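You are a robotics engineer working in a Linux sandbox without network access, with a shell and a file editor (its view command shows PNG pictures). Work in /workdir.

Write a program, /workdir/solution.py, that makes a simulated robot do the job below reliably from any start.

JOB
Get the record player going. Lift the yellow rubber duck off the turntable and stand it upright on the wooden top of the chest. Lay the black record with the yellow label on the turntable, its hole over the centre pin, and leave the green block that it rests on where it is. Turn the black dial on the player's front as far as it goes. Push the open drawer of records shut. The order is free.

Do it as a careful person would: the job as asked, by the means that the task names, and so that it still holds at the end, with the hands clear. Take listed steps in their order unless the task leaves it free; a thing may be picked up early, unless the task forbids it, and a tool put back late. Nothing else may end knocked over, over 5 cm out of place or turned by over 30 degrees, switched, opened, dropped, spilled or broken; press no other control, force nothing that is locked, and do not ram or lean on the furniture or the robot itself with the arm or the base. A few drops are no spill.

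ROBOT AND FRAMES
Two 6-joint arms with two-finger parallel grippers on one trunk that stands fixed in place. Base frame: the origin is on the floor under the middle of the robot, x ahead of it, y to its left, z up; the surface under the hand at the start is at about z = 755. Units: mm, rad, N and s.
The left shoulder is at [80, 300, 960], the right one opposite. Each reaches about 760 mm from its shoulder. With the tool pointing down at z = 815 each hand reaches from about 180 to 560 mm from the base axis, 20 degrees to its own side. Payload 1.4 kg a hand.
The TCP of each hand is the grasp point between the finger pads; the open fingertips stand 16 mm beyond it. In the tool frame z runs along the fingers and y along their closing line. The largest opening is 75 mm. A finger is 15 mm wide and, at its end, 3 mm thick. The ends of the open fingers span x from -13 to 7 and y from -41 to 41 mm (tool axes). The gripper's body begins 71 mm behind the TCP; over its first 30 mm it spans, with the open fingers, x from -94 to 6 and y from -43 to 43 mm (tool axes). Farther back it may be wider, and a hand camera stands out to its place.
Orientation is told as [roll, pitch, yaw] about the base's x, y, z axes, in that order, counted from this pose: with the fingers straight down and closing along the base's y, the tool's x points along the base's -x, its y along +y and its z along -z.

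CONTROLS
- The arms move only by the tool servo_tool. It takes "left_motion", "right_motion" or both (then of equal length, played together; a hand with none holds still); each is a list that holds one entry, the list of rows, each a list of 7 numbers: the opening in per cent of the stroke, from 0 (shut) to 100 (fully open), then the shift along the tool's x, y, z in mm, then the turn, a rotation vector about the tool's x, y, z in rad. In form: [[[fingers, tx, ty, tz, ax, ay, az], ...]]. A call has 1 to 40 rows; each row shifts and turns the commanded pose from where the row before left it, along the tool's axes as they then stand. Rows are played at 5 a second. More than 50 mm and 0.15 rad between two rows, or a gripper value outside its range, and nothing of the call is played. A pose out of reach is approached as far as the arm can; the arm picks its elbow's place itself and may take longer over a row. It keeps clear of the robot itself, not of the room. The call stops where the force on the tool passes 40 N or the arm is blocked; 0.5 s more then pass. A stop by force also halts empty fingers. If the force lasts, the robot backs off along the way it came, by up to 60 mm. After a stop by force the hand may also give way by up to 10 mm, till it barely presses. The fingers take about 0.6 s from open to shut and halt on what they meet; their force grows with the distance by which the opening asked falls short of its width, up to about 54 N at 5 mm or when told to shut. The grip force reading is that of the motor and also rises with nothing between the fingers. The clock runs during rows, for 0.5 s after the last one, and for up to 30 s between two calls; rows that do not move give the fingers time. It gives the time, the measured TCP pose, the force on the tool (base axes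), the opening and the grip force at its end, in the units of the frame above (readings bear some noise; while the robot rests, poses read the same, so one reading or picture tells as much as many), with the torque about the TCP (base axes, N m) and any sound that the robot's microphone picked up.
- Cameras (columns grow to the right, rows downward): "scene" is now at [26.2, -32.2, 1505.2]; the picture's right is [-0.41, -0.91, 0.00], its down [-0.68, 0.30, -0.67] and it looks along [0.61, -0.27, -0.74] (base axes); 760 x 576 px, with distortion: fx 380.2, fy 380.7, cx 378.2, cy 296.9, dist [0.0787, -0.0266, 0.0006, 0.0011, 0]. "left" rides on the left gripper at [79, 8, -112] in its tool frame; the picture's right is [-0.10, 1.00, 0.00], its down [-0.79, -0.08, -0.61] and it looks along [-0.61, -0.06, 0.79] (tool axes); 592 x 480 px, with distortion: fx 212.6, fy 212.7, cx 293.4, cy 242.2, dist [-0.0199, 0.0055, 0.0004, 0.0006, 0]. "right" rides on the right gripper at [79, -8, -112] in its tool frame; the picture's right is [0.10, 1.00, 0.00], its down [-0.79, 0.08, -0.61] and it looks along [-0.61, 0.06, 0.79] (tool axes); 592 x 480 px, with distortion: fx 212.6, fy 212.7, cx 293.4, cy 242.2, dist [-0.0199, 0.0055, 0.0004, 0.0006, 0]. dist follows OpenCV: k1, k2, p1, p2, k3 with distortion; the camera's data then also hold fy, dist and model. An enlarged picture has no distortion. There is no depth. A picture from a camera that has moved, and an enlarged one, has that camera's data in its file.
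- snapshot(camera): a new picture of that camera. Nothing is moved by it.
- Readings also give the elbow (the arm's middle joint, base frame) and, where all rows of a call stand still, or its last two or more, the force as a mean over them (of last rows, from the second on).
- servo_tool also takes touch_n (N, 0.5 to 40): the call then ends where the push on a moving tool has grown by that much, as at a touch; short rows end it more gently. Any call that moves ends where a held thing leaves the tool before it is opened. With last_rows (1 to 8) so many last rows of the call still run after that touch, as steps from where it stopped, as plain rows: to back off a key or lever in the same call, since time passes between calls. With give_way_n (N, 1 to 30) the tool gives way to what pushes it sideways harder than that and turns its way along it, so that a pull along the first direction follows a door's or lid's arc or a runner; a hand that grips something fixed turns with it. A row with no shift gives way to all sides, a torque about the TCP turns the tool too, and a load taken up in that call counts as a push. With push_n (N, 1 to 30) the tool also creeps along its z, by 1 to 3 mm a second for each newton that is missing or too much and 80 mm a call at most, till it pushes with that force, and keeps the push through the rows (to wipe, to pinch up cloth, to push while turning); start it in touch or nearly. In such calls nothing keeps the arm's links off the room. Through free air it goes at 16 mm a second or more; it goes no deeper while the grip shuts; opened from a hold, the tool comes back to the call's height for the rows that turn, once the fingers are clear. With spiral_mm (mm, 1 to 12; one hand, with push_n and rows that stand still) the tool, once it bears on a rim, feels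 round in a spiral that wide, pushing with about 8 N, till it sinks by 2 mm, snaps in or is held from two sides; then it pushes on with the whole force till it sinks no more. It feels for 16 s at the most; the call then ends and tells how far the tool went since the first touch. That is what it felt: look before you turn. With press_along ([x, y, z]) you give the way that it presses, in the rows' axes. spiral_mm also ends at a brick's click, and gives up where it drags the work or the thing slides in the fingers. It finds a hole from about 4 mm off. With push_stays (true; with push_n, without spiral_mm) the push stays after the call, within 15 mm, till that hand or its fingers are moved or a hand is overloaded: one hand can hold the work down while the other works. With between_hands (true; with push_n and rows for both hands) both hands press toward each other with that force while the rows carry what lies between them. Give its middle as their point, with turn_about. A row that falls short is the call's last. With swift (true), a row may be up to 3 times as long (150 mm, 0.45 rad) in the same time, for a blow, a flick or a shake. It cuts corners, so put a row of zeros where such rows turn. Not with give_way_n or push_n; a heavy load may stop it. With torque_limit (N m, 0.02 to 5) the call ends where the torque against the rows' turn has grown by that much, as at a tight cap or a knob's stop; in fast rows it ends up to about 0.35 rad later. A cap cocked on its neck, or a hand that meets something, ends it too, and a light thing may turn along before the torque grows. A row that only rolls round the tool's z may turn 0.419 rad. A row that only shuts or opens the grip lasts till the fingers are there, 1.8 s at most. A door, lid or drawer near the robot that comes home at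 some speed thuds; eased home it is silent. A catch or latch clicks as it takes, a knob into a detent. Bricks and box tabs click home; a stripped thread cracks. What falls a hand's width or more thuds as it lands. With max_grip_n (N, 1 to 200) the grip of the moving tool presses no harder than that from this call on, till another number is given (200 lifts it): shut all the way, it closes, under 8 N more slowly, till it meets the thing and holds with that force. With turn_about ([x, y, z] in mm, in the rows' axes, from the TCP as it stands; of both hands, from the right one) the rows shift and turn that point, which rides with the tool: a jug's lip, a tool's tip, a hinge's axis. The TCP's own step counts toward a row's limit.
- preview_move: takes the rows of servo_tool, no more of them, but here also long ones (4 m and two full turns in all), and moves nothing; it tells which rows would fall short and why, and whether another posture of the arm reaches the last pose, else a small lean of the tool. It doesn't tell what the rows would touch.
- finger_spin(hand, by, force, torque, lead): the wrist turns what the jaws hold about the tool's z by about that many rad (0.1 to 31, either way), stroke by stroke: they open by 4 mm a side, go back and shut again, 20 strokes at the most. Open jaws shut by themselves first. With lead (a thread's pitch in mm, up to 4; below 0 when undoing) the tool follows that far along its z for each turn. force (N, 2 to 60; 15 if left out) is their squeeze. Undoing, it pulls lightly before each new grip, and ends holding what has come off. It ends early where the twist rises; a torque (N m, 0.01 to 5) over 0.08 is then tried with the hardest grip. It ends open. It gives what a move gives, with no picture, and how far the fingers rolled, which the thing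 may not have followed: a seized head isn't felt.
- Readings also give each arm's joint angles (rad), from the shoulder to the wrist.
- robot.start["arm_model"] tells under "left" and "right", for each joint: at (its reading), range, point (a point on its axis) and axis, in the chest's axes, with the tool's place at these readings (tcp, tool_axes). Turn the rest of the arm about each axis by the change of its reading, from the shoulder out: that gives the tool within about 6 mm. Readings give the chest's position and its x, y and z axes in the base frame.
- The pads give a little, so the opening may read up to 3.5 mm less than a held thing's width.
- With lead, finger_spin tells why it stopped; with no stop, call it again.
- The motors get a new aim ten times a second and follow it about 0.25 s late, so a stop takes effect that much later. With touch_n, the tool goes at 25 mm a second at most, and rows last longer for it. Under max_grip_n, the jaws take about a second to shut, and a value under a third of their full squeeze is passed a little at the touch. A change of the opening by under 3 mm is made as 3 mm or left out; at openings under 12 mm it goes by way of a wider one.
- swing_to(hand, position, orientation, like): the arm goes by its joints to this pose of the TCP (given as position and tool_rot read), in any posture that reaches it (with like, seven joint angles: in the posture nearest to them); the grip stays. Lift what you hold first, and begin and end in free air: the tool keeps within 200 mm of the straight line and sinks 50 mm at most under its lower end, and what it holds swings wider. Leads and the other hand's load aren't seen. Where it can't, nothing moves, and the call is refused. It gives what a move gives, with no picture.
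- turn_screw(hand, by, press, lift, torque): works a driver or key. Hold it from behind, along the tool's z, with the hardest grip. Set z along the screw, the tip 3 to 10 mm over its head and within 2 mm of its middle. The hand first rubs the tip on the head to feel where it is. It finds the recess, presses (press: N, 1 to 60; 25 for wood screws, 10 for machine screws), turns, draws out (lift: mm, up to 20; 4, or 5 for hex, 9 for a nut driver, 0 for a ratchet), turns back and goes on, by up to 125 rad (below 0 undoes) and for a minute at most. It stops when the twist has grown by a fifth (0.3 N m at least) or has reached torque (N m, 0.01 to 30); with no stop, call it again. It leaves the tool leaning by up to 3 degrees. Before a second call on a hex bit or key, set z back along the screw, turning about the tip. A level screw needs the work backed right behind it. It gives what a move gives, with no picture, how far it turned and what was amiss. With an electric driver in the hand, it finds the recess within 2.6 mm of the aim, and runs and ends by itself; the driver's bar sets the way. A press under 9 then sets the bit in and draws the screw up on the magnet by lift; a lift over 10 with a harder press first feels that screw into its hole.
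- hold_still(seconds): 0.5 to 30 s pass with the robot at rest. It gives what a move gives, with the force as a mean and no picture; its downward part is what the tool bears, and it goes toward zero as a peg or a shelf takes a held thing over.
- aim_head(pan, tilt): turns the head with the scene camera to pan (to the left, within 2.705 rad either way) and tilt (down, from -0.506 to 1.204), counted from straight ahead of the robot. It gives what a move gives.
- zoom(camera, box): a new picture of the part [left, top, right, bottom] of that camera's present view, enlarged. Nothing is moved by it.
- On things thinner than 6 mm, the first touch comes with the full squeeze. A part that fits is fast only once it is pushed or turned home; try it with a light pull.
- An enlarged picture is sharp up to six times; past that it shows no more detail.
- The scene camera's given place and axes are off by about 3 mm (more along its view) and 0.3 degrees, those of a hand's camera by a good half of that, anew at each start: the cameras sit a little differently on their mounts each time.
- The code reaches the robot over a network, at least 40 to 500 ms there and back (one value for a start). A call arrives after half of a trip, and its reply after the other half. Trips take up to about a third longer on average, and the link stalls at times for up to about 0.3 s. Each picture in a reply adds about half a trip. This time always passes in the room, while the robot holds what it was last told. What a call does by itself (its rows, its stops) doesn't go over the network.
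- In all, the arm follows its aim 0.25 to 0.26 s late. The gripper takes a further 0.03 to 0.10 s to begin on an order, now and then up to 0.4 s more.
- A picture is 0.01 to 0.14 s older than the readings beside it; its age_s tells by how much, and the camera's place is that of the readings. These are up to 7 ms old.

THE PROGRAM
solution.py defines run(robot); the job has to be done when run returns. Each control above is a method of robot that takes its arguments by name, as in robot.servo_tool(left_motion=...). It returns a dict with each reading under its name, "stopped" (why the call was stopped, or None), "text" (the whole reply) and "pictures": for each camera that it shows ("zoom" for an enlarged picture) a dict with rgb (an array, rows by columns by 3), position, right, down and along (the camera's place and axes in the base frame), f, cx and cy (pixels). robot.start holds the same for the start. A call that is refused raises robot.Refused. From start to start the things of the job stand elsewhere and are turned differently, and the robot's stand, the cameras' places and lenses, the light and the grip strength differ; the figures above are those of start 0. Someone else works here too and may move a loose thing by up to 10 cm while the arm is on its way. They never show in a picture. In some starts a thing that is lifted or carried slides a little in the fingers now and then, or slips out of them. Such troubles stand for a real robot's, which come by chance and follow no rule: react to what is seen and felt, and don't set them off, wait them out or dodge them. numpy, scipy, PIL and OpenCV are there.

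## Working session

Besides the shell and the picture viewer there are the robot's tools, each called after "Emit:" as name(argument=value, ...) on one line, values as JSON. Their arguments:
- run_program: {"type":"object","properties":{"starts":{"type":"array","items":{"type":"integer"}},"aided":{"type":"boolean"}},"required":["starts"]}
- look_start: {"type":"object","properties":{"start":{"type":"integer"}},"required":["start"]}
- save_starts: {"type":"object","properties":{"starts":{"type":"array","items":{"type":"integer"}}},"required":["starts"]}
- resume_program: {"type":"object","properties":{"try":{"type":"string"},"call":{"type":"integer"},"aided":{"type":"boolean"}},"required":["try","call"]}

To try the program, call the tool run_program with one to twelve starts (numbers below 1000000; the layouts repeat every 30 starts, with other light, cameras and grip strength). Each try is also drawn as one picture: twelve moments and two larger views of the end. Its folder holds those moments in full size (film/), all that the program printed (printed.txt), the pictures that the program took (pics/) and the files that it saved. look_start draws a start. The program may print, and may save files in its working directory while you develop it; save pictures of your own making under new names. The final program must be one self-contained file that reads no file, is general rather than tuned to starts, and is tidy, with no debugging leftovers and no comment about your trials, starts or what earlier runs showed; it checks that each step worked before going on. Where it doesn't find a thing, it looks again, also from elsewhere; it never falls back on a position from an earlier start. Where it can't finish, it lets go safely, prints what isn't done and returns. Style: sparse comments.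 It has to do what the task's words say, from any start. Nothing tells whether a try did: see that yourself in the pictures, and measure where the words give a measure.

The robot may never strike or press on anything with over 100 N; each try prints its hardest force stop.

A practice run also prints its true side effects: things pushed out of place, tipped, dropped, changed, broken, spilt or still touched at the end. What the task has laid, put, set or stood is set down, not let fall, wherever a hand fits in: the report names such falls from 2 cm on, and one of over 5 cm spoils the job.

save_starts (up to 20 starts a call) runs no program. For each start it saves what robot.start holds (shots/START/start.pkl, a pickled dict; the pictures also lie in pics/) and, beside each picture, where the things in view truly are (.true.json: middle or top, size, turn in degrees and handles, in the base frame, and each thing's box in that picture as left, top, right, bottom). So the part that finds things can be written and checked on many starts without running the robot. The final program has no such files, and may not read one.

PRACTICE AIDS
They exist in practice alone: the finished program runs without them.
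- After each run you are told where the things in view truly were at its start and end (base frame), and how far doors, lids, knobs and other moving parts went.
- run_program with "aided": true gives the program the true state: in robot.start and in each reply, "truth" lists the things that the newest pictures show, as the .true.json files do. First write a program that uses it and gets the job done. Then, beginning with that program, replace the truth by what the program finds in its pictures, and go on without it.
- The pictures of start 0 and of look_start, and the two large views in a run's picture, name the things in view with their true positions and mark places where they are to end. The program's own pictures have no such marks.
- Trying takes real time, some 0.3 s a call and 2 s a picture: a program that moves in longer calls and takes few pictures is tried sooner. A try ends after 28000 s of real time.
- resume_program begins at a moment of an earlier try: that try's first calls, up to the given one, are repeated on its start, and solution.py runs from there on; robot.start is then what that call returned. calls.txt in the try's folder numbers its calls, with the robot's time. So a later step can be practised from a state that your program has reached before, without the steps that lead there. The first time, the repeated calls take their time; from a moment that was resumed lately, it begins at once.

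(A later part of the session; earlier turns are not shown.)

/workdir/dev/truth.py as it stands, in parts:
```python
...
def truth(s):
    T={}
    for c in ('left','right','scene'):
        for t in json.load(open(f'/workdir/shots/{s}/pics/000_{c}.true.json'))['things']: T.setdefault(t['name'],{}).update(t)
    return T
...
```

```bash
cd /workdir/dev && cat src/c_job.py
```

```text
# ---------------------------------------------------------------- the job

LANDMARKS = np.array([(x, y, DECK) for x in (-120, 40, 200) for y in (-125, 0, 125)]
                     + [(0, 0, 140), (-110, -136, 20), (80, -136, 20), (14, -226, -90), (14, -156, -90)], float)
SHELF = np.array([(x, y, BLOCK) for x in (290, 345, 400) for y in (-115, -60, -5, 130)], float)
FOLDED = np.array([-0.5, -0.7, 2.4, 0.9, np.pi / 2, 0.])


class Job:
    def __init__(self, robot):
        self.robot = robot
        self.arm, self.spare = Arm(robot, 'right'), Arm(robot, 'left')
        self.eye = self.picture = None
        self.duck, self.duck_yaw = None, 0.
        self.record, self.record_normal = None, UP
        self.block = None
        self.drawer = 100.

    # ------------------------------------------------------------ pictures

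    def view_of(self, camera, picture, white=None):
        view, arm = View(picture, white), self.arm
        view.position, view.axes = (view.position - arm.origin) @ arm.frame, arm.frame.T @ view.axes
        if camera == 'scene':
            self.eye = view.position
            for either in (arm, self.spare):
                view.hide_balls(*either.balls(either.q, whole=True)[:2])
        else:
            p, axes = arm.pose()
            view.position, view.axes = p + arm.twist @ (view.position - p + arm.shift), arm.twist @ view.axes
            view.hide_gripper(p, axes, arm.width)
        return view

    def look(self, camera):
        self.picture = self.robot.snapshot(camera=camera)['pictures'][camera]
        return self.view_of(camera, self.picture)

    def enlarge(self, camera, view, centre, radius):
        reach = radius * view.axes.T[:2]
        uv = view.project(centre + np.vstack([reach, -reach]))
        half = view.size * np.clip((np.ptp(uv, axis=0) / view.size).max(), 1 / 6, 1) / 2
        middle = np.clip(view.project(centre), half, view.size - half)
        reply = self.robot.zoom(camera=camera, box=[int(v) for v in (*(middle - half), *(middle + half))])
        return self.view_of(camera, reply['pictures']['zoom'], view.white)

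    def set_frame(self, origin, axes):
        origin, frame = self.arm.origin + self.arm.frame @ origin, self.arm.frame @ axes
        for arm in (self.arm, self.spare):
            arm.origin, arm.frame = origin, frame

    def locate_player(self):
        self.spare.follow([FOLDED])
        pan, tilt = self.robot.start['head pan, tilt']
        for attempt, offset in enumerate((0., 0., -0.6, 0.6, -1.2, 1.2)):
            if attempt == 1:
                self.arm.follow([FOLDED])
            if offset:
                self.robot.aim_head(pan=float(np.clip(pan + offset, -2.7, 2.7)), tilt=tilt)
            top = self.robot.start['right_position'][2] - 128
            support, origin, axes = find_player(self.look('scene'), top)
            if support > 165:
                return self.set_frame(origin, axes)
        raise Hitch('the record player was not found')

    def survey(self):
        """With the arm out of the way, finds the player, the record and the duck anew."""
        self.arm.forget()
        self.park(np.vstack([LANDMARKS, SHELF] + [p + 30 * UP for p in (self.duck, self.record) if p is not None]))
        view = self.look('scene')
        middle = np.array([40., 0., 50.])
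        fit = fit_player(self.enlarge('scene', view, middle, 230), MAT * UP, [.004, .004, .01, 4, 4, 4], tries=400)
        if fit.support > 130:
            self.set_frame(fit.x[3:], turn(fit.x[2] * UP))
            view = self.view_of('scene', self.picture)
        self.record = None
        share, centre, _ = find_label(view, (BLOCK + 1, MAT + 1, 1))
        if share > 0.4:
            share, centre, normal = find_label(self.enlarge('scene', view, centre, 75))
            if share > 0.55:
                self.record, self.record_normal = centre, normal
                view.hide_balls(centre[None], [LABEL])
        self.duck = None
        overlap, place, yaw = find_duck(view)
        if overlap > 0.55:
            close = self.enlarge('scene', view, place + 35 * UP, 80)
            overlap, place, yaw = fit_duck(close, place, [10, 10, 1], rad(np.arange(0, 360, 45)))
            if overlap > 0.75:
                self.duck, self.duck_yaw = place, yaw
        return view

    def sight_player(self):
        """Corrects the hand's pose from its camera's view of the player."""
        arm = self.arm
        view = self.look('right')
        p, axes = arm.pose()
        wide = np.array([.04, .04, .04, 7, 7, 7])
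        for sigma in ([wide * 0.4, wide] if arm.sighted else [wide]):
            fit = fit_player(view, p - 150 * axes[:, 2], sigma)
            if fit.support > max(45, 0.45 * fit.seen):
                arm.correct(*fit.undo(p, axes))
                return self.view_of('right', self.picture)
        raise Hitch('the hand camera did not recognise the player')

    # ------------------------------------------------------------ planning

    def distances(self, points):
        base = self.arm.origin + points @ self.arm.frame.T
        near = {
            'chest': np.minimum(box_distance(points, (-212, -172, -32), (672, 270, 0)),
                                box_distance(points, (-212, -158, -600), (672, 270, 0))),
            'drawer': box_distance(points, (-200, DRAWER_FRONT - self.drawer, -192), (228, 0, -56)),
            'knobs': np.min([post_distance(points, np.array(xy), 13, -136, -112)
                             for xy in ((14, DRAWER_FRONT - self.drawer - 14), (446, DRAWER_FRONT - 14))], 0),
            'player': box_distance(points, (-130, -135, 0), (210, 135, 72)),
            'turntable': post_distance(points, UP, 99, DECK, MAT),
            'dial': box_distance(points, DIAL - 14, DIAL + 14),
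            'tone arm': np.minimum(box_distance(points, (143, -47, 100), (180, 110, 130)),
                                   post_distance(points, np.array([155, 85]), 16, DECK, 118)),
            'walls': np.minimum(250 - points[..., 1], points[..., 0] + 240),
            'robot': np.minimum(box_distance(base, (-80, -433, 805), (161, 433, 871)),
                                box_distance(base, (-150, -90, 0), (130, 600, 1600))),
        }
        if self.duck is not None:
            parts = self.duck + DUCK[:, :3] @ turn(self.duck_yaw * UP).T
            near['head'] = np.linalg.norm(points - parts[1], axis=-1) - 21
            near['duck'] = post_distance(points, parts[0], 28, parts[0, 2] - 8, parts[0, 2] + 8) - 11
        if self.record is not None:
            near['record'] = post_distance(points, self.record, RECORD, self.record[2] - 2, self.record[2] + 2)
        if self.block is not None:
            near['block'] = post_distance(points, self.block, 44, 0, BLOCK)
        return near

    def clearance(self, q, touch=(), **shape):
        """The least gap between arm and room; fingertips and load may meet the things in touch."""
        centres, radii, tips = self.arm.balls(q, **shape)
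        gaps = [(d - radii + 1000 * (tips & (name in touch))).min(-1) for name, d in self.distances(centres).items()]
        # Tool moves cannot steer the wrist across the arm's own base axis.
        wrist = forward(self.arm.side, q)[2][3]
        ahead = (wrist[..., 0] - 60) * np.cos(q[..., 0]) + (wrist[..., 1] + 300) * np.sin(q[..., 0])
        return np.min(gaps + [ahead - 70], 0)

    def rate(self, stages, touch=(), enough=25., **shape):
        """Merit of candidate moves, each a few tool poses: room around the arm, in its joints, in its reach."""
        solved = [self.arm.solve(p, axes) for p, axes in stages]
        q, slack = np.array([s[0] for s in solved]), np.min([s[1] for s in solved], 0)
        margin = joint_margin(q).min(0)
        travel = np.abs(np.diff(q, axis=0)).max((0, 2), initial=0)
        merit = 80 * np.minimum(margin, 0.25) + 0.6 * np.minimum(slack, 25) - 15 * np.maximum(travel - 0.6, 0)
        ok = (slack > 1) & (margin > 0.025) & (travel < 1.5)
        merit[~ok] = -np.inf
        if ok.any():
            gap = np.min([self.clearance(stage[ok], touch, **shape) for stage in q], 0)
            merit[ok] += np.minimum(gap - enough, 0) + 3 * np.minimum(gap - 0.4 * enough, 0)
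        return merit

    @staticmethod
    def best(merit, what):
        if merit.max() < -90:
            raise Hitch(f'there is no way to reach {what}')
        return int(merit.argmax())

    def route(self, goal, gap):
        start = self.arm.q
        ends = self.clearance(np.array([start, goal]))

        def lack(path):
            q = np.concatenate([np.linspace(a, b, 2 + int(np.abs(b - a).max() / 0.05)) for a, b in zip(path, path[1:])])
            ramps = [end - 2 + 50 * np.abs(q - at).max(1) for end, at in zip(ends, (start, goal))]
            return max(0, (np.minimum(gap, np.minimum(*ramps)) - self.clearance(q)).max())

        def length(path):
            return np.linalg.norm(np.diff(path, axis=0) * [2, 2, 1.5, 1, 1, .5], axis=1).sum()

        random = np.random.default_rng(0)
        path = np.linspace(start, goal, 5)
        short = lack(path)
        for attempt in range(900):
            if short == 0 and (attempt == 0 or attempt > 250):
                break
            bump = np.sin(np.linspace(0, np.pi, 5)) if attempt % 2 else np.arange(5) == random.integers(1, 4)
            change = np.outer(bump, random.normal(size=6) * random.uniform(0.02, 0.6))
            trial = path.copy()
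            trial[1:-1] = np.clip((path + change)[1:-1], LOW + 0.05, HIGH - 0.05)
            if length(trial) < length(path) + 0.2 * short:
                trial_short = lack(trial)
                if length(trial) + 0.2 * trial_short < length(path) + 0.2 * short:
                    path, short = trial, trial_short
        if short > 0.6 * gap:
            raise Hitch('there is no free way for the arm')
        return list(path[1:])

    def go(self, p, axes, gap=45., step=30., within=6.):
        q = np.clip(self.arm.solve(p, axes)[0], LOW + 0.02, HIGH - 0.02)
        self.arm.follow(self.route(q, gap), step)
        self.arm.settle(q, within)

    def park(self, targets):
        """Moves the arm clear of the things, and out of the head camera's lines to the targets."""
        arm = self.arm
        base, lean, elbow, pitch = combinations(np.arange(-2., 1.1, 0.25), np.arange(-1.2, 0.5, 0.3),
                                                np.arange(1.6, 2.9, 0.3), [0., 0.6, 1.2])
        q = np.vstack([arm.q, np.stack([base, lean, elbow, pitch, 0 * base + np.pi / 2, 0 * base], 1)])
        centres, radii, _ = arm.balls(q, whole=True)
        ahead = centres - self.eye
        along = ahead @ unit(targets - self.eye).T
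        beside = (np.sqrt(np.maximum((ahead ** 2).sum(-1, keepdims=True) - along ** 2, 0)) - radii[:, None]).min(1)
        spread = np.linalg.norm((centres - arm.shoulder)[..., :2], axis=-1).max(1)
        strays = (spread > 380) & (centres[..., 0].max(1) > 680)
        merit = np.clip(beside, -10, 15).sum(1) + 4 * np.minimum(self.clearance(q), 70) - 500 * strays
        goal = q[np.argmax(merit - 6 * np.abs(q - arm.q).sum(1))]
        if np.abs(goal - arm.q).max() > 0.01:
            arm.follow(self.route(goal, 50))

    # ------------------------------------------------------------ the duck

    def duck_head(self):
        return self.duck + turn(self.duck_yaw * UP) @ HEAD

    def duck_grasp(self, near=None):
        head = self.duck_head()
        out = head - self.arm.shoulder
        swing, pitch, roll = combinations(rad(np.arange(-48, 49, 4)), rad(np.arange(8, 72, 3)), rad(np.arange(-42, 43, 6)))
        axes = tool_axes(np.arctan2(out[1], out[0]) + swing, pitch, roll)
        beak = np.abs(axes[:, :, 1] @ turn(self.duck_yaw * UP)[:, 0])
        merit = self.rate([(head - 50 * axes[..., 2], axes), (head, axes)], ('head', 'duck'), opening=STROKE)
        merit -= 14 * np.abs(roll) + 25 * np.abs(pitch - rad(50)) + 5 * np.abs(swing) + 70 * np.maximum(beak - 0.75, 0)
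        if near is not None:
            merit -= 40 * angle_between(near, axes)
        return axes[self.best(merit, 'the duck')]

    def reach_for_duck(self):
        arm = self.arm
        for _ in range(4):
            axes = self.duck_grasp()
            self.go(self.duck_head() - 90 * axes[:, 2] + 15 * UP, axes)
            if not self.sight_duck():
                continue
            axes = self.duck_grasp(axes)
            arm.line(self.duck_head() - 50 * axes[:, 2], axes, within=3)
            if self.sight_duck():
                return arm.line(self.duck_head(), axes, step=10, within=3)
        raise Hitch('the duck does not stay in its place')

    def sight_duck(self):
        """Tells whether the duck is still where it was."""
        view = self.sight_player()
        before = self.duck
        overlap, place, yaw = fit_duck(view, before, [1, 1, 1], self.duck_yaw + rad([0, -30, 30]))
        if overlap < 0.8 or np.linalg.norm(place - before) > 12:
            overlap, place, yaw = find_duck(view)
        if overlap < 0.75:
            raise Hitch('the duck is not where it was')
        self.duck, self.duck_yaw = place, yaw
        return np.linalg.norm(place - before) < 15

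    def duck_spot(self, height):
        """A pose that stands the held duck on free wood, away from the record."""
        axes = self.arm.pose()[1]
        x, y, swing, tip = combinations(np.arange(290, 590, 30), np.arange(-90, 181, 30),
                                        rad(np.arange(-120, 121, 10)), rad([0, 4, 8, 12]))
        axes = turn(np.outer(swing, UP)) @ turn(np.outer(tip, unit(np.cross(UP, axes[:, 2])))) @ axes
        p = np.stack([x, y, height + 15 * np.sin(tip)], 1)
        merit = self.rate([(p, axes), (p - 50 * axes[..., 2] + 20 * UP, axes)], ('chest',), opening=60)
        merit -= 80 * tip + 4 * np.abs(swing) + 0.06 * np.hypot(x - 330, y - 140)
        if self.record is not None:
            merit -= 2 * np.maximum(185 - np.linalg.norm((p - self.record)[:, :2], axis=1), 0)
        i = self.best(merit, 'a free place for the duck')
        return p[i], axes[i]

    def move_duck(self):
        arm = self.arm
        arm.grip(STROKE)
        self.reach_for_duck()
        arm.grip(0, max_grip_n=20)
        if not 22 < arm.width < 58:
            raise Hitch('the fingers missed the duck')
        p, axes = arm.pose()
        height = p[2] - self.duck[2]
        parts = self.duck + DUCK[:, :3] @ turn(self.duck_yaw * UP).T
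        arm.load, arm.opening = np.c_[(parts - p) @ axes, [30, 21, 20]], 0
        self.duck = None
        arm.line(p + 70 * UP - 15 * axes[:, 2])
        self.check_hold(22)
        p, axes = self.duck_spot(height)
        self.go(p + 45 * UP, axes, gap=25)
        self.check_hold(22)
        arm.line(p - 3 * UP, axes, step=8, within=4)
        self.check_hold(22)
        self.duck = p + axes @ arm.load[0, :3] - DUCK[0, 2] * UP
        arm.load = None
        arm.grip(66)
        arm.line(p - 65 * axes[:, 2] + 25 * UP)

    def check_hold(self, least):
        if self.arm.width < least:
            self.arm.load = None
            raise Hitch('the thing slipped out of the fingers')

    # ------------------------------------------------------------ the record

    def record_grasps(self, heading, pitch, roll, bias):
        """Poses that pinch the rim; bias is the angle from the fingers to the record's centre."""
        axes = tool_axes(heading, pitch, roll)
        inward = np.cos(bias)[:, None] * axes[..., 2] + np.sin(bias)[:, None] * axes[..., 0]
        tilt = np.arccos(np.abs(axes[:, 2, 1]))
        p = self.record + np.outer(40 * np.tan(tilt), UP) - 74 * inward
        outside = p - 45 * unit(inward * [1, 1, 0])
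        merit = self.rate([(outside, axes), (p, axes), (p + 30 * UP, axes)], ('record',), opening=50)
        return p, outside, axes, merit - 90 * tilt - 600 * np.maximum(tilt - rad(11), 0)

    def record_rests(self, heading, pitch, roll, hold):
        """Poses that lean the record's far rim on the mat; hold is its centre in tool axes."""
        axes = tool_axes(heading, pitch, roll)
        tilt = np.arccos(np.abs(axes[:, 2, 1]))
        p = np.outer(MAT + 1 + RECORD * np.sin(tilt), UP) - (axes @ hold[..., None])[..., 0]
        p[:, 2] = np.maximum(p[:, 2], MAT + 8)
        merit = self.rate([(p + 35 * UP, axes), (p, axes), (p - 35 * axes[..., 2], axes)],
                          ('turntable', 'player'), enough=12, opening=14, load=np.zeros((0, 4)))
        return p, axes, merit - 120 * tilt

    def plan_record(self):
        sides, biases = combinations([-np.pi / 2, np.pi / 2], rad(np.arange(-30, 61, 15)))
        plans = []
        for side, bias in zip(sides, biases):
            heading, pitch, lean = combinations(rad(np.arange(20, 240, 3)), rad(np.arange(2, 14, 1.5)), rad([-4, 0, 4]))
            p, outside, axes, merit = self.record_grasps(heading, pitch, side + lean, bias + 0 * lean)
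            rests = self.record_rests(heading, pitch, side + lean, 74 * np.array([np.sin(bias), 0, np.cos(bias)]))[2]
            i = merit.argmax()
            plans.append((merit[i] + rests.max() - 8 * abs(bias - 0.2), side, bias, heading[i], outside[i], axes[i]))
        return plans[self.best(np.array([plan[0] for plan in plans]), 'the record')][1:]

    def sight_record(self):
        """Levels the hand's pose on the label; tells whether the record is still where it was."""
        arm = self.arm
        view = self.look('right')
        share, centre, normal = find_label(self.enlarge('right', view, self.record, 85))
        if share < 0.5:
            share, centre, normal = find_label(view)
        if share < 0.4 or normal[2] < np.cos(rad(12)):
            raise Hitch('the record is not where it was')
        p, axes = arm.pose()
        level = turn(np.cross(normal, UP))
        centre = p + level @ (centre - p)
        arm.correct(p + (self.record[2] - centre[2]) * UP, level @ axes)
        moved = np.linalg.norm((centre - self.record)[:2])
        self.record = np.r_[centre[:2], self.record[2]]
        self.block = self.record
        return moved < 30

    def pick_record(self):
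        arm = self.arm
        for _ in range(4):
            side, bias, heading, outside, axes = self.plan_record()
            arm.grip(STROKE)
            self.go(outside + 45 * UP, axes)
            if self.sight_record():
                break
        else:
            raise Hitch('the record does not stay in its place')
        swing, pitch, lean, shift = combinations(rad(np.arange(-15, 16, 1.5)), rad(np.arange(2, 14, 1.)),
                                                 rad([-4, -2, 0, 2, 4]), rad([-8, 0, 8]))
        choice = np.array([heading + swing, pitch, side + lean, bias + shift])
        merit = self.record_grasps(*choice)[3] - 20 * np.abs(swing) - 20 * np.abs(shift)
        choice = choice[:, [self.best(merit, 'the record')]]
        p, outside, axes, _ = (part[0] for part in self.record_grasps(*choice))
        gap = 127 * np.tan(np.arccos(abs(axes[2, 1]))) + 13
        arm.grip(np.clip(2 * gap, 40, STROKE))
        sink = max(gap - STROKE / 2, 0) * UP
        arm.line(outside + 12 * UP, axes, within=3)
        if not self.sight_record():
            raise Hitch('the record is not where it was')
        p, outside, axes, _ = (part[0] for part in self.record_grasps(*choice))
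        arm.line(outside - sink, axes, step=8, within=3)
        arm.line(p - sink, axes, step=8, within=2.5)
        hold = (self.record - arm.pose()[0]) @ arm.pose()[1] * [1, 0, 1]
        arm.grip(0, max_grip_n=200)
        rim = ring(RECORD - 2, 0, 1, 16)[:, 0]
        arm.load = np.c_[hold + rim[:, [0, 2, 1]], np.full(16, 4)]
        self.record = None
        arm.line(p + 30 * UP, step=8)
        arm.line(p + 70 * UP)
        return side, hold

    def lay_record(self):
        arm = self.arm
        side, hold = self.pick_record()
        self.look('right')
        arm.forget()
        heading, pitch, lean = combinations(rad(np.arange(20, 240, 2)), rad(np.arange(2, 14, 1.)), rad([-4, -2, 0, 2, 4]))
        p, axes, merit = self.record_rests(heading, pitch, side + lean, hold)
        i = self.best(merit, 'the turntable')
        self.go(p[i] + 50 * UP, axes[i], gap=30)
        self.sight_player()
        p, axes, merit = self.record_rests(heading, pitch, side + lean, hold)
        i = self.best(merit - 30 * np.abs(heading - heading[i]), 'the turntable')
        p, axes = p[i], axes[i]
        arm.line(p + 22 * UP, axes, within=2)
        view = self.sight_player()
        self.enlarge('right', view, arm.pose()[0] + arm.pose()[1] @ hold, 100)
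        self.enlarge('scene', self.look('scene'), MAT * UP, 150)
        arm.line(p + 16 * UP, axes, step=5, within=2)
        arm.line(p, axes, step=5, within=2)
        self.look('right')
        arm.load = None
        arm.grip(16)
        self.look('right')
        arm.line(p - 50 * unit(axes[:, 2] * [1, 1, 0]), axes, step=6)
        self.record = (MAT + 1) * UP
        arm.line(p - 70 * unit(axes[:, 2] * [1, 1, 0]) + 40 * UP, axes)

    # ------------------------------------------------------------ the drawer and the dial

    def shut_drawer(self):
        arm = self.arm
        self.drawer = 70.
        x, z, swing, pitch, roll = combinations([70., 110., 150.], [-150., -120.], rad(np.arange(-45, 46, 15)),
                                                rad(np.arange(10, 56, 5)), rad(np.arange(-180, 180, 30)))
        axes = tool_axes(np.pi / 2 + swing, pitch, roll)
        shut = np.stack([x, 0 * x + DRAWER_FRONT, z], 1) - 13 * axes[..., 2]
        before = shut - (self.drawer + 35) * BACK
        merit = self.rate([(before, axes), (shut - self.drawer * BACK, axes)], ('drawer',), opening=0)
        opening, self.drawer = self.drawer, 0.
        merit += self.rate([(shut - opening * BACK, axes), (shut + 10 * BACK, axes)], ('drawer', 'chest'), 15, opening=0)
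        self.drawer = opening
        i = self.best(merit - 20 * np.abs(swing) - 10 * pitch - 0.05 * x, 'the drawer')
        shut, axes = shut[i], axes[i]
        arm.grip(0)
        self.go(before[i], axes)
        self.look('right')
        arm.line(shut - 12 * BACK, axes, step=8, may_stop=True)
        for k in range(6):
            if arm.send([np.r_[2.5 * BACK @ arm.pose()[1], 0, 0, 0]] * 2):
                break
        self.look('right')
        self.drawer = 0.
        arm.line(shut - 70 * BACK, axes)

    def turn_dial(self):
        arm = self.arm
        pitch, roll = combinations(rad(np.arange(0, 50, 2.5)), [0, np.pi])
        upright = tool_axes(np.pi / 2, pitch, roll)
        grasp = DIAL - 3 * BACK - 13 * upright[..., 2] - np.outer(7 * np.sin(pitch), BACK) + np.outer(6 * np.sin(pitch), -UP)

        def poses(angle, back=0.):
            swing = turn(angle * BACK)
            return DIAL + (grasp - back * upright[..., 2] - DIAL) @ swing.T, swing @ upright

        def merits():
            stages = [poses(0, 55)] + [poses(rad(a)) for a in (0, 25, 50, 72)] + [poses(rad(60), 40)]
            return self.rate(stages, ('dial', 'player'), 20, opening=30) - 30 * np.abs(pitch - rad(15))

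        i = self.best(merits(), 'the dial')
        arm.grip(36)
        self.go(*(part[i] for part in poses(0, 65)))
        self.enlarge('right', self.sight_player(), DIAL, 40)
        i = self.best(merits() - 30 * np.abs(pitch - pitch[i]) - 100 * (roll != roll[i]), 'the dial')
        arm.line(*(part[i] for part in poses(0, 28)), within=2.5)
        self.enlarge('right', self.sight_player(), DIAL, 40)
        arm.line(*(part[i] for part in poses(0)), step=6, within=2)
        arm.grip(0, max_grip_n=40)
        self.look('right')
        for a in (20, 40, 55, 65, 72):
            p, axes = poses(rad(a))
            if arm.follow([arm.solve(p[i], axes[i])[0]], 12, may_stop=True, torque_limit=0.8):
                break
        self.look('right')
        arm.grip(30)
        p, axes = arm.pose()
        arm.line(p - 50 * axes[:, 2])
        self.enlarge('right', self.look('right'), DIAL, 40)


def run(robot):
    job = Job(robot)
    job.locate_player()
    job.survey()
    job.block = job.record
    for step in (job.move_duck, job.lay_record, job.shut_drawer, job.turn_dial):
        try:
            step()
        except Hitch as hitch:
            print('HITCH', hitch)
            job.arm.load = None
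        job.survey()
```

```bash
cd /workdir/dev && cat hook.py lg.py truth.py exp2.py k2.py fake.py; ls ../runs; nproc
```

```text
# ---- dev only
import pickle as _pk, time as _time, sys as _sys
np.set_printoptions(precision=1,suppress=True,linewidth=220)
_LOG=[]; _J=[]
class _Spy:
    def __init__(s,r): s.r=r; s.start=r.start; s.Refused=r.Refused; s.n=0; s.pics=0
    def __getattr__(s,k):
        def f(**kw):
            out=getattr(s.r,k)(**kw); s.n+=1
            fr=_sys._getframe(1); names=[]
            while fr and len(names)<6: names.append(fr.f_code.co_name); fr=fr.f_back
            tag='<'.join(n for n in names if n not in ('send','g','run','_run','follow','<module>'))
            _LOG.append((k,kw,{a:b for a,b in out.items()},tag,_J and (_J[0].arm.origin,_J[0].arm.frame,_J[0].arm.shift,_J[0].arm.twist)))
            if k=='servo_tool' and 'right_motion' in kw and _J:
                a=_J[0].arm; old=a.reply; a.reply=out; p,R=a.pose(); q=a.q; a.reply=old
                print('  #%d t%.0f'%(s.n,out['time_s']),tag[:34],len(kw['right_motion'][0]),'p',p,'F',np.array(out['right_contact_force'])@a.frame,'T',np.round(np.array(out['right_torque'])@a.frame*100),'w',out['right_width'],out['right_grasp_force'],'q',np.round(q,2).tolist(),out['stopped'] or '',[l for l in out['text'].split('\n') if 'sound' in l.lower() or 'short' in l] or '')
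            elif k in('snapshot','zoom'): print('  #%d'%s.n,k,kw['camera'],tag[:40])
            return out
        return f
def _wrap(owner,name,show):
    f=getattr(owner,name) if not isinstance(owner,dict) else owner[name]
    def g(*a,**k):
        t=_time.process_time(); r=f(*a,**k); print(name,show(a,r),'[%.1fs]'%(_time.process_time()-t)); return r
    if isinstance(owner,dict): owner[name]=g
    else: setattr(owner,name,g)
_d=np.degrees
def _ax(R): return 'az %.0f pitch %.0f yz %.1f'%(_d(np.arctan2(R[1,2],R[0,2])),_d(np.arcsin(-R[2,2])),_d(np.arcsin(R[2,1])))
_G=globals()
_wrap(_G,'find_label',lambda a,r:'%.2f %s n %s'%(r[0],r[1],_d(r[2][:2])))
_wrap(_G,'find_duck',lambda a,r:'%.2f %s %.0f'%(r[0],r[1],_d(r[2])))
_wrap(Arm,'correct',lambda a,r:'shift %s twist %s'%(a[0].shift,_d(Rot.from_matrix(a[0].twist).as_rotvec())))
_wrap(Job,'survey',lambda a,r:'duck %s %.0f record %s n %s'%(a[0].duck,_d(a[0].duck_yaw),a[0].record,_d(a[0].record_normal[:2])))
_wrap(Job,'sight_duck',lambda a,r:'%s duck %s %.0f'%(r,a[0].duck,_d(a[0].duck_yaw)))
_wrap(Job,'sight_record',lambda a,r:'%s %s'%(r,a[0].record))
_wrap(Job,'duck_grasp',lambda a,r:_ax(r))
_wrap(Job,'duck_spot',lambda a,r:'%s %s'%(r[0],_ax(r[1])))
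_wrap(Job,'plan_record',lambda a,r:'side %.0f bias %.0f %s'%(_d(r[0]),_d(r[1]),_ax(r[4])))
_wrap(Job,'route',lambda a,r:'')
_fp=fit_player
def fit_player(view,pivot,sigma,*a,**k):
    f=_fp(view,pivot,sigma,*a,**k)
    if not a: print('fit_player %.0f/%d'%(f.support,f.seen),_d(f.x[:3]),f.x[3:])
    return f
_b=Job.best
Job.best=staticmethod(lambda m,w:(print('best',w,'%.0f'%m.max()),_b(m,w))[1])
_i=Job.__init__
def _init(s,r): _i(s,r); _J.append(s)
Job.__init__=_init
_run=run
def run(robot):
    import contextlib
    with open('dev.txt','w') as f, contextlib.redirect_stdout(f):
        try: _run(_Spy(robot))
        finally: _pk.dump((robot.start,_LOG),open('log.pkl','wb'))
import pickle,sys,glob
exec(open('/workdir/dev/main.py').read())
np.set_printoptions(precision=1,suppress=True,linewidth=200); d=np.degrees
def load(run):
    if '_' not in run: run=sorted(glob.glob('/workdir/runs/*_start'+run))[-1].split('/')[-1]
    return pickle.load(open(f'/workdir/runs/{run}/log.pkl','rb'))
def bgr(p,g=.7): return np.clip((p['rgb'][:,:,::-1]/255.)**g*255,0,255).astype(np.uint8).copy()
def tile(ims,cols,w,out='/workdir/dev/t.jpg'):
    h=int(w*.8); ims=[cv2.resize(i,(w,h),interpolation=cv2.INTER_AREA) for i in ims]
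    while len(ims)%cols: ims.append(ims[0]*0)
    cv2.imwrite(out,np.vstack([np.hstack(ims[i:i+cols]) for i in range(0,len(ims),cols)]))
def pic(L,n): return list(L[n-1][2]['pictures'].values())[0]
def draw(p,fit):
    im=bgr(p); im[...,0]=np.where(fit.free<.5,np.minimum(im[...,0].astype(int)+60,255),im[...,0])
    P,uv,t,n=fit.visible(fit.x); off,tr=fit.offsets(uv,t,n,2)
    for u,k in zip(uv,tr*np.exp(-.5*off**2)): cv2.circle(im,tuple(np.round(u*8).astype(int)),10,(0,255,0) if k>.4 else (0,0,255),-1,cv2.LINE_AA,3)
    return im
if __name__=='__main__':
    st,L=load(sys.argv[1]); tile([bgr(pic(L,int(n))) for n in sys.argv[4:]],int(sys.argv[2]),int(sys.argv[3]))
import json,pickle,os,numpy as np
def truth(s):
    T={}
    for c in ('left','right','scene'):
        for t in json.load(open(f'/workdir/shots/{s}/pics/000_{c}.true.json'))['things']: T.setdefault(t['name'],{}).update(t)
    return T
def start(s): return pickle.load(open(f'/workdir/shots/{s}/start.pkl','rb'))
ss=sorted(int(x) for x in os.listdir('/workdir/shots'))
def frame(T):
    # origin: under the turntable centre on chest top; u to the right seen from the front; v into the chest
    a=np.array(T['records drawer']['axis']); 
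    d=np.array(T['record player dial']['handles'][0]); r=np.array(T['valse record']['centre']); h=np.array(T['records drawer']['handles'][0])
    yaw=np.radians(T['block of soap']['yaw'])
    v=np.array([np.cos(yaw),np.sin(yaw),0]); u=np.array([v[1],-v[0],0])
    o=d+u*(-144.5)+v*155.; o[2]=d[2]-40
    return o,u,v
if __name__=='__main__':
  for s in ss:
    T=truth(s); o,u,v=frame(T)
    f=lambda p: np.round([(np.array(p)-o)@u,(np.array(p)-o)@v,p[2]-o[2]]).astype(int).tolist()
    out=[s]
    for n,k in (('music chest top','top'),('record player','centre'),('turntable','top'),('rubber duck','centre'),('valse record','centre'),('tone arm pivot','centre')):
        out.append(f(T[n][k]) if k in T.get(n,{}) else None)
    out.append(f(T['records drawer']['handles'][0]))
    out.append(('RS',f([60,-300,960]),'LS',f([60,300,960])))
    print(*out)
LAY={('music chest top','top'):(230,58,0),('record player','centre'):(40,0,42.4),('valse record','centre'):(340,-60,61),('tone arm pivot','centre'):(155,85,99),('record player dial','centre'):(145,-145.7,40),('records drawer','handles'):(14,-250.6,-124.2),('turntable','top'):(0,0,84)}
def fit_frame(T,skip=()):
    A=[];B=[]
    for (n,k),v in LAY.items():
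        if k in T.get(n,{}) and n not in skip and (n!='records drawer' or T[n]['now']==70): A.append(np.array(v)); B.append(np.ravel(T[n][k]))
    A=np.array(A);B=np.array(B); a=A-A.mean(0); b=B-B.mean(0)
    th=np.arctan2((a[:,0]*b[:,1]-a[:,1]*b[:,0]).sum(),(a[:,:2]*b[:,:2]).sum())
    R=np.array([[np.cos(th),-np.sin(th),0],[np.sin(th),np.cos(th),0],[0,0,1]])
    return B.mean(0)-R@A.mean(0),R
def loadpic(f):
    import cv2
    p=json.load(open(f[:-4]+'.json')); p={k:(np.array(v) if isinstance(v,list) else v) for k,v in p.items()}
    p['rgb']=cv2.imread(f)[:,:,::-1].copy(); return p

def run(robot):
    job = Job(robot); job.locate_player(); job.survey(); arm=job.arm
    job.record=job.block=np.array([340,-60,61.])
    rng=np.random.default_rng(1); N=60000
    axes=tool_axes(rng.uniform(.6,3.4,N),rng.uniform(0,1.3,N),rng.uniform(-np.pi,np.pi,N))
    p=np.stack([rng.uniform(-50,450,N),rng.uniform(-330,100,N),rng.uniform(20,330,N)],1)
    q,sl=arm.solve(p,axes); ok=(sl>5)&(joint_margin(q)>.08); q,p,axes=q[ok],p[ok],axes[ok]
    cam=p+axes@np.array([79,-8,-112.]); A=axes@np.array([[.1,1,0],[-.79,.08,-.61],[-.61,.06,.79]]).T
    dd=(PLAYER_EDGES[::4,0][None]-cam[:,None])@A; x,y=dd[...,0]/dd[...,2],dd[...,1]/dd[...,2]
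    vis=((dd[...,2]>30)&(np.abs(x)<1.3)&(y>-1.05)&((y<-.15)|(np.abs(x)>.9)&(y<1))).mean(1)
    ok=(vis>.55)&(cam[:,2]>130); q=q[ok]; q=q[job.clearance(q)>60]; print(len(q))
    S=[0]
    for k in range(13): S.append(int(np.min([np.linalg.norm((q-q[i])*[1.5,2,1.5,1,1,.5],axis=1) for i in S],0).argmax()))
    order=[];cur=arm.q
    while S: i=min(S,key=lambda i:np.linalg.norm(q[i]-cur)); S.remove(i); order.append(i); cur=q[i]
    for n,i in enumerate(order):
        try: arm.follow(job.route(q[i],60))
        except Hitch as h: print(h); continue
        job.look('right')
        if n%4==1:
            for s in (1,-1):
                arm.follow([q[i]+s*.05]); arm.follow([q[i]]); job.look('right')
from lg import *
D=pickle.load(open('k1.pkl','rb'))
def screws(q,o,Rp,piv):
    p,A,_=forward(-1.,q); P,B,_=forward(-1.,q+np.eye(6)*1e-5)
    w=Rot.from_matrix(B@A.T).as_rotvec()/1e-5@Rp; v=(P-p)/1e-5@Rp; p=(p-o)@Rp
    return np.c_[w,v+np.cross(w,piv-p)].T
def grav(q):
    def U(q):
        p,A,(S,E,K,W,u)=forward(-1.,q); return (.9*(S+E)/2+.6*E+.6*(E+K)/2+.4*K+.4*W+.6*(W+60*A[...,2]))[...,2]*9.81e-3
    return -(U(q+np.eye(6)*1e-5)-U(q))/1e-5
for name in ('const','sag','sag+play'):
  print(name)
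  for run,(o,Rp,rows,fe) in D.items():
    As=[];bs=[];keep=[]
    for q,x,H,piv,sup,seen,dp,dr in rows:
        if sup<.55*seen or sup<60: continue
        J=-screws(q,o,Rp,piv); g=grav(q); cols=[J]
        if name!='const': cols.append((J*g)[:,1:5]*.3)
        if name=='sag+play': cols.append((J*np.tanh(g/.15))[:,1:5]*.3)
        C=np.linalg.inv(H+np.diag([1/.06**2]*3+[1/144]*3))+np.diag([.002**2]*3+[1.]*3); Wt=np.linalg.cholesky(np.linalg.inv(C)).T
        A=np.hstack(cols); As.append(Wt@A); bs.append(Wt@x); keep.append((A,x,piv,q))
    A=np.vstack(As); b=np.concatenate(bs); s=np.linalg.solve(A.T@A+np.eye(A.shape[1])/.05**2,A.T@b)
    res=[]
    for A_,x,piv,q in keep:
        r=x-A_@s; p=(forward(-1.,q)[0]-o)@Rp; res.append(np.r_[d(r[:3]),r[3:]+np.cross(r[:3],p-piv)])
    res=np.array(res); s[6:]*=.3
    print(' ',run[4:],len(keep),'mrad',np.round(s*1e3).astype(int),'rms',res.std(0),'chi %.1f'%np.sqrt(((A@(s/np.r_[[1]*6,[.3]*(len(s)-6)])-b)**2).mean()))
from truth import *; import time,sys
exec(open('main.py').read())
np.set_printoptions(precision=1,suppress=True,linewidth=200); d=np.degrees
class Fake:
    class Refused(Exception): pass
    def __init__(s,n):
        s.start=start(n); s.r=dict(s.start); s.rows=0; s.job=None; s.worst={}
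        s.c={h:forward(SIDE[h],np.array(s.r[h+'_joint angles'])[[0,1,3,4,5,6]])[:2] for h in SIDE}; s.hold=0
    def servo_tool(s,left_motion=None,right_motion=None,**kw):
        h='left' if left_motion else 'right'; rows=(left_motion or right_motion)[0]; p,R=s.c[h]; s.r=dict(s.r)
        assert 1<=len(rows)<=40
        for r in rows:
            r=np.array(r); assert np.linalg.norm(r[1:4])<=50 and np.linalg.norm(r[4:])<=.15,r
            p=p+R@r[1:4]; R=R@turn(r[4:]); s.rows+=1
        s.c[h]=p,R; q,sl=inverse(SIDE[h],p,R)
        s.r[h+'_joint angles']=np.insert(q,2,0); w=r[0]*.75
        s.r[h+'_width']=max(w,{20:40,200:1,40:9}.get(kw.get('max_grip_n'),0) if kw.get('max_grip_n') else (s.hold if w==0 else 0)); s.hold=s.r[h+'_width'] if w==0 else 0
        s.r['stopped']=None; s.r['right_contact_force']=[0,0,0]; s.r['right_grasp_force']=20; return s.r
def fake(n,steps):
    T=truth(n); o,Rp=fit_frame(T); r=Fake(n); j=Job(r); j.set_frame(o,Rp); j.eye=(np.array(r.start['pictures']['scene']['position'])-o)@Rp
    j.record=j.block=np.array([340,-60,61.]); j.duck=(np.array(T['rubber duck']['centre'])-o)@Rp-[0,0,37.5]; j.duck_yaw=np.radians(T['rubber duck']['yaw'])-np.arctan2(Rp[1,0],Rp[0,0])
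    j.look=j.enlarge=j.sight_player=lambda *a,**k:None; j.sight_duck=j.sight_record=lambda *a:True
    j.survey=lambda:j.park(np.vstack([LANDMARKS,SHELF]))
    j.spare.follow([FOLDED]); j.survey(); print(n,'park',j.arm.q,end=' ')
    for st in steps:
        t=time.time(); r0=r.rows
        try: getattr(j,st)(); j.survey(); print(st,r.rows-r0,'%.0fs'%(time.time()-t),end=' | ')
        except Hitch as h: print(st,'HITCH',h,end=' | '); j.arm.load=None
    print()
if __name__=='__main__':
    for n in [int(a) for a in sys.argv[1:]] or ss: fake(n,['move_duck','lay_record','shut_drawer','turn_dial'])
003_start10
004_start5
005_start5
006_start1
006_start2
007_start21
007_start7
008_start7
009_start10
009_start21
009_start3
009_start7
2
```

```bash
cd /workdir/dev && cat k1.py; python k2.py; cat p2.py; cat p1.py; python - <<'E'
from truth import *
import json
print(json.dumps(truth(7),indent=0).replace('\n',' '))
E
```

```text
from lg import *
from truth import fit_frame
out={}
for run in ('009_start7','009_start21','009_start10','009_start3'):
    st,L=load(run); T={}
    for t in st['truth']: T.setdefault(t['name'],{}).update(t)
    o,Rp=fit_frame(T); rows=[]
    class R: start=st
    for n,l in enumerate(L):
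        if l[0]=='snapshot' and l[1]['camera']=='right':
            j=Job(R); j.arm.origin,j.arm.frame=o,Rp; j.arm.reply=L[n-1][2]
            v=j.view_of('right',pic(L,n+1)); p,A=j.arm.pose(); piv=p-200*A[:,2]
            f=fit_player(v,piv,[.06,.06,.06,12,12,12],tries=6000)
            P,uv,t,nn=f.visible(f.x); off,tr=f.offsets(uv,t,nn,2); steps=np.array([1e-4]*3+[.02]*3)
            J=((v.project(f.move(P,f.x+np.diag(steps)))-uv)*nn).sum(-1).T/steps; w=tr/4/(1+(off/.5)**2)**2
            H=J.T@(J*w[:,None]); p2,A2=f.undo(p,A)
            rows.append((j.arm.q,f.x,H,piv,f.support,f.seen,p2-p,Rot.from_matrix(A2@A.T).as_rotvec()))
    out[run]=(o,Rp,rows,L[-1][4][0]-o); print(run,[(round(r[4]),r[5]) for r in rows],L[-1][4][0]-o)
pickle.dump(out,open('k1.pkl','wb'))
const
  start7 22 mrad [-31  38 -55 115 -33  -4] rms [0.9 0.6 0.6 4.6 6.8 6.3] chi 3.7
  start21 22 mrad [-13 -31  34 -54 -31 -88] rms [0.4 0.6 0.2 4.  5.7 4.5] chi 2.8
  start10 22 mrad [-16  18 -15  32 -33 -36] rms [0.3 0.4 0.3 3.  1.6 2.9] chi 1.7
  start3 21 mrad [-13  10  -8  24 -26  13] rms [0.3 0.3 0.2 2.9 2.1 2.7] chi 1.4
sag
  start7 22 mrad [-32  64 -79 114 -34  -6  -2   2   8   5] rms [1.  0.8 0.6 5.1 8.  5.3] chi 3.3
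  start21 22 mrad [-12 -50  46 -52 -31 -86   2  -3  10  17] rms [0.5 0.8 0.2 4.4 6.2 2.7] chi 2.6
  start10 22 mrad [-16  10 -16  30 -32 -34   1   0   9  -5] rms [0.2 0.5 0.2 2.8 1.4 3.1] chi 1.6
  start3 21 mrad [-13   5 -18  19 -27  11   1   2  11 -18] rms [0.2 0.2 0.3 2.8 1.9 2.4] chi 1.3
sag+play
  start7 22 mrad [-31  68 -66 118 -34  -5  -2   0   7  49  -5  -6  -4 -12] rms [1.  0.8 0.6 5.1 8.  5.4] chi 3.2
  start21 22 mrad [-12 -53  42 -52 -30 -86   2  -3   6 -26   4   4   4  14] rms [0.6 0.7 0.3 4.7 6.2 2.6] chi 2.5
  start10 22 mrad [-16  -1 -16  32 -32 -35   1   1  15   9  10  -1  -6  -4] rms [0.2 0.5 0.3 2.8 1.3 3.2] chi 1.6
  start3 21 mrad [-14   5 -26  22 -27  10   0   4  16   0   6  -2  -6  -5] rms [0.2 0.2 0.3 3.  1.9 2.5] chi 1.2
from p1 import *
np.set_printoptions(precision=2)
for s in [0,7,10,11,16,24,2,5,15,18,21,27,29]:
    j=setup(s); j.duck=None; j.record=None; j.drawer=0; print(s,end=' ')
    for cross in (0,1):
        P0,P1,Ro=combinations(rad(np.arange(-40,61,5)),rad(np.arange(-40,61,5)),[0,np.pi])
        def st(f,back=0):
            P=P0+(P1-P0)*f; U=turn(cross*np.pi/2*BACK)@tool_axes(np.pi/2,P,Ro); g=DIAL-8*BACK-(8+back)*U[...,2]; S=turn(rad(70*f)*BACK)
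            return DIAL+(g-DIAL)@S.T,S@U
        m=j.rate([st(0,50),st(0),st(.33),st(.66),st(1),st(1,40)],('dial','player'),20,opening=30+14*cross)-25*np.abs(P1-P0)-10*np.abs(P0)
        i=m.argmax(); print('| %.0f p0 %.0f p1 %.0f roll %.0f'%(m[i],*d([P0[i],P1[i],Ro[i]])),'mar %.2f'%min(joint_margin(j.arm.solve(*(x[i] for x in st(f)))[0]) for f in (0,.33,.66,1)),end=' ')
    print()
from truth import *; import time,sys
exec(open('main.py').read())
np.set_printoptions(precision=1,suppress=True,linewidth=200); d=np.degrees
def ax(R): return 'az %.0f p %.0f yz %.0f'%(d(np.arctan2(R[1,2],R[0,2])),d(np.arcsin(-R[2,2])),d(np.arcsin(R[2,1])))
def best(m,w): print('[%.0f]'%m.max(),end=' '); return int(m.argmax())
Job.best=staticmethod(best)
def setup(s):
    T=truth(s); o,Rp=fit_frame(T)
    class R: start=globals()['start'](s)
    j=Job(R); j.set_frame(o,Rp); j.record=j.block=np.array([340,-60,61.]); j.duck=(np.array(T['rubber duck']['centre'])-o)@Rp-[0,0,37.5]; j.duck_yaw=np.radians(T['rubber duck']['yaw'])-np.arctan2(Rp[1,0],Rp[0,0])
    return j
def setq(j,p,R): j.arm.reply=dict(j.arm.reply); j.arm.reply['right_joint angles']=np.insert(j.arm.solve(p,R)[0],2,0)
if __name__=='__main__':
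  for s in [int(a) for a in sys.argv[1:]] or ss:
    j=setup(s); print(s,end=' '); t=time.time()
    R=j.duck_grasp(); h=j.duck_head(); print(ax(R),'slack %.0f beak %.0f'%(j.arm.solve(h,R)[1],d(np.arccos(abs(R[:,1]@turn(j.duck_yaw*UP)[:,0])))),end=' | '); setq(j,h,R); j.duck=None
    p,R2=j.duck_spot(53.6); print(p,ax(R2),end=' | '); j.duck=p*[1,1,0]
    r=j.plan_record(); print('side %.0f bias %.0f'%(d(r[0]),d(r[1])),ax(r[4]),end=' ')
    H,P,L=combinations(rad(np.arange(20, 240, 2)), rad(np.arange(2, 14, 1.)), rad([-4, -2, 0, 2, 4])); j.record=None
    p,A,m=j.record_rests(H,P,r[0]+L,74*np.array([np.sin(r[1]),0,np.cos(r[1])])); i=best(m,''); print(ax(A[i]),'sl %.0f'%j.arm.solve(p[i],A[i])[1],'%.0fs'%(time.time()-t))
{ "rubber duck": { "name": "rubber duck", "centre": [ 721.0, -74.0, 885.0 ], "size": [ 86.0, 68.0, 75.0 ], "yaw": 160.0, "tilt": 1, "foot_top_z": [ 846.0, 924.0 ], "box": [ 333, 188, 358, 213 ] }, "music chest top": { "name": "music chest top", "top": [ 631.0, -258.0, 763.0 ], "size": [ 876.0, 420.0 ], "yaw": -135.0 }, "valse record": { "name": "valse record", "centre": [ 470.0, -251.0, 824.0 ], "size": [ 175.0, 175.0, 2.0 ], "yaw": -45.0, "tilt": 0, "foot_top_z": [ 823.0, 825.0 ], "box": [ 394, 244, 458, 297 ] }, "turntable": { "name": "turntable", "top": [ 754.0, -56.0, 847.0 ], "size": [ 180.0, 180.0 ], "yaw": -135.0, "centre": [ 754.0, -56.0, 842.0 ], "moves": "turns", "axis": [ 0.0, 0.0, -1.0 ], "pivot": [ 754.0, -56.0, 843.0 ], "now": 0.0, "shut_open": [ 0.0, 360.0 ], "box": [ 305, 180, 371, 229 ] }, "record player dial": { "name": "record player dial", "centre": [ 549.0, -53.0, 803.0 ], "handles": [ [ 544.0, -48.0, 803.0 ] ], "moves": "turns", "axis": [ 0.7, -0.71, 0.0 ], "pivot": [ 556.0, -61.0, 803.0 ], "now": 0.0, "shut_open": [ 0.0, 60.0 ], "box":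 [ 346, 258, 356, 269 ] }, "records drawer": { "name": "records drawer", "centre": [ 703.0, -23.0, 635.0 ], "handles": [ [ 569.0, 113.0, 639.0 ] ], "moves": "slides", "axis": [ -0.7, 0.71, 0.0 ], "now": 70.0, "shut_open": [ 0.0, 299.0 ], "box": [ 251, 239, 371, 331 ] }, "block of soap": { "name": "block of soap", "centre": [ 470.0, -251.0, 793.0 ], "size": [ 65.0, 65.0, 60.0 ], "yaw": -45.0, "tilt": 0, "foot_top_z": [ 763.0, 823.0 ], "box": [ 419, 264, 433, 274 ] }, "cards drawer": { "name": "cards drawer", "centre": [ 444.0, -376.0, 635.0 ], "handles": [ [ 310.0, -240.0, 639.0 ] ], "moves": "slides", "axis": [ -0.7, 0.71, 0.0 ], "now": 0.0, "shut_open": [ 0.0, 299.0 ], "box": [ 374, 299, 499, 375 ] }, "tone arm": { "name": "tone arm", "centre": [ 665.0, -186.0, 878.0 ], "handles": [ [ 632.0, -152.0, 889.0 ] ], "moves": "turns", "axis": [ -0.71, -0.7, 0.0 ], "pivot": [ 704.0, -225.0, 867.0 ], "now": -13.6, "shut_open": [ -14.0, 0.0 ], "box": [ 363, 192, 405, 229 ] }, "tone arm pivot": { "name": "tone arm pivot", "centre": [ 704.0, -225.0, 862.0 ], "handles": [ [ 704.0, -225.0, 867.0 ] ], "moves": "turns", "axis": [ 0.0, 0.0, -1.0 ], "pivot": [ 704.0, -225.0, 853.0 ], "now": 0.0, "shut_open": [ 0.0, 36.0 ], "box": [ 393, 196, 400, 207 ] }, "record player cord": { "name": "record player cord", "centre": [ 772.0, -332.0, 780.0 ], "corners": [ [ 773.0, -242.0, 779.0 ], [ 764.0, -236.0, 788.0 ], [ 773.0, -408.0, 821.0 ], [ 773.0, -408.0, 821.0 ] ], "top_z": 835.0, "box": [ 418, 191, 442, 210 ] }, "record player plug": { "name": "record player plug", "centre": [ 783.0, -412.0, 863.0 ], "size": [ 36.0, 36.0, 51.0 ], "yaw": -135.0, "tilt": 90, "foot_top_z": [ 845.0, 881.0 ], "box": [ 440, 168, 447, 179 ] }, "record player": { "name": "record player", "centre": [ 726.0, -84.0, 805.0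 ], "size": [ 340.0, 270.0, 85.0 ], "yaw": -135.0, "tilt": 0, "foot_top_z": [ 763.0, 848.0 ], "box": [ 278, 164, 419, 275 ] }, "maps drawer": { "name": "maps drawer", "centre": [ 444.0, -376.0, 483.0 ], "handles": [ [ 310.0, -240.0, 487.0 ] ], "moves": "slides", "axis": [ -0.7, 0.71, 0.0 ], "now": 0.0, "shut_open": [ 0.0, 299.0 ], "box": [ 375, 320, 470, 381 ] }, "tango record": { "name": "tango record", "centre": [ 601.0, -55.0, 598.0 ], "size": [ 175.0, 175.0, 2.0 ], "yaw": -37.0, "tilt": 0, "foot_top_z": [ 597.0, 599.0 ], "box": [ 327, 275, 369, 308 ] } }
```

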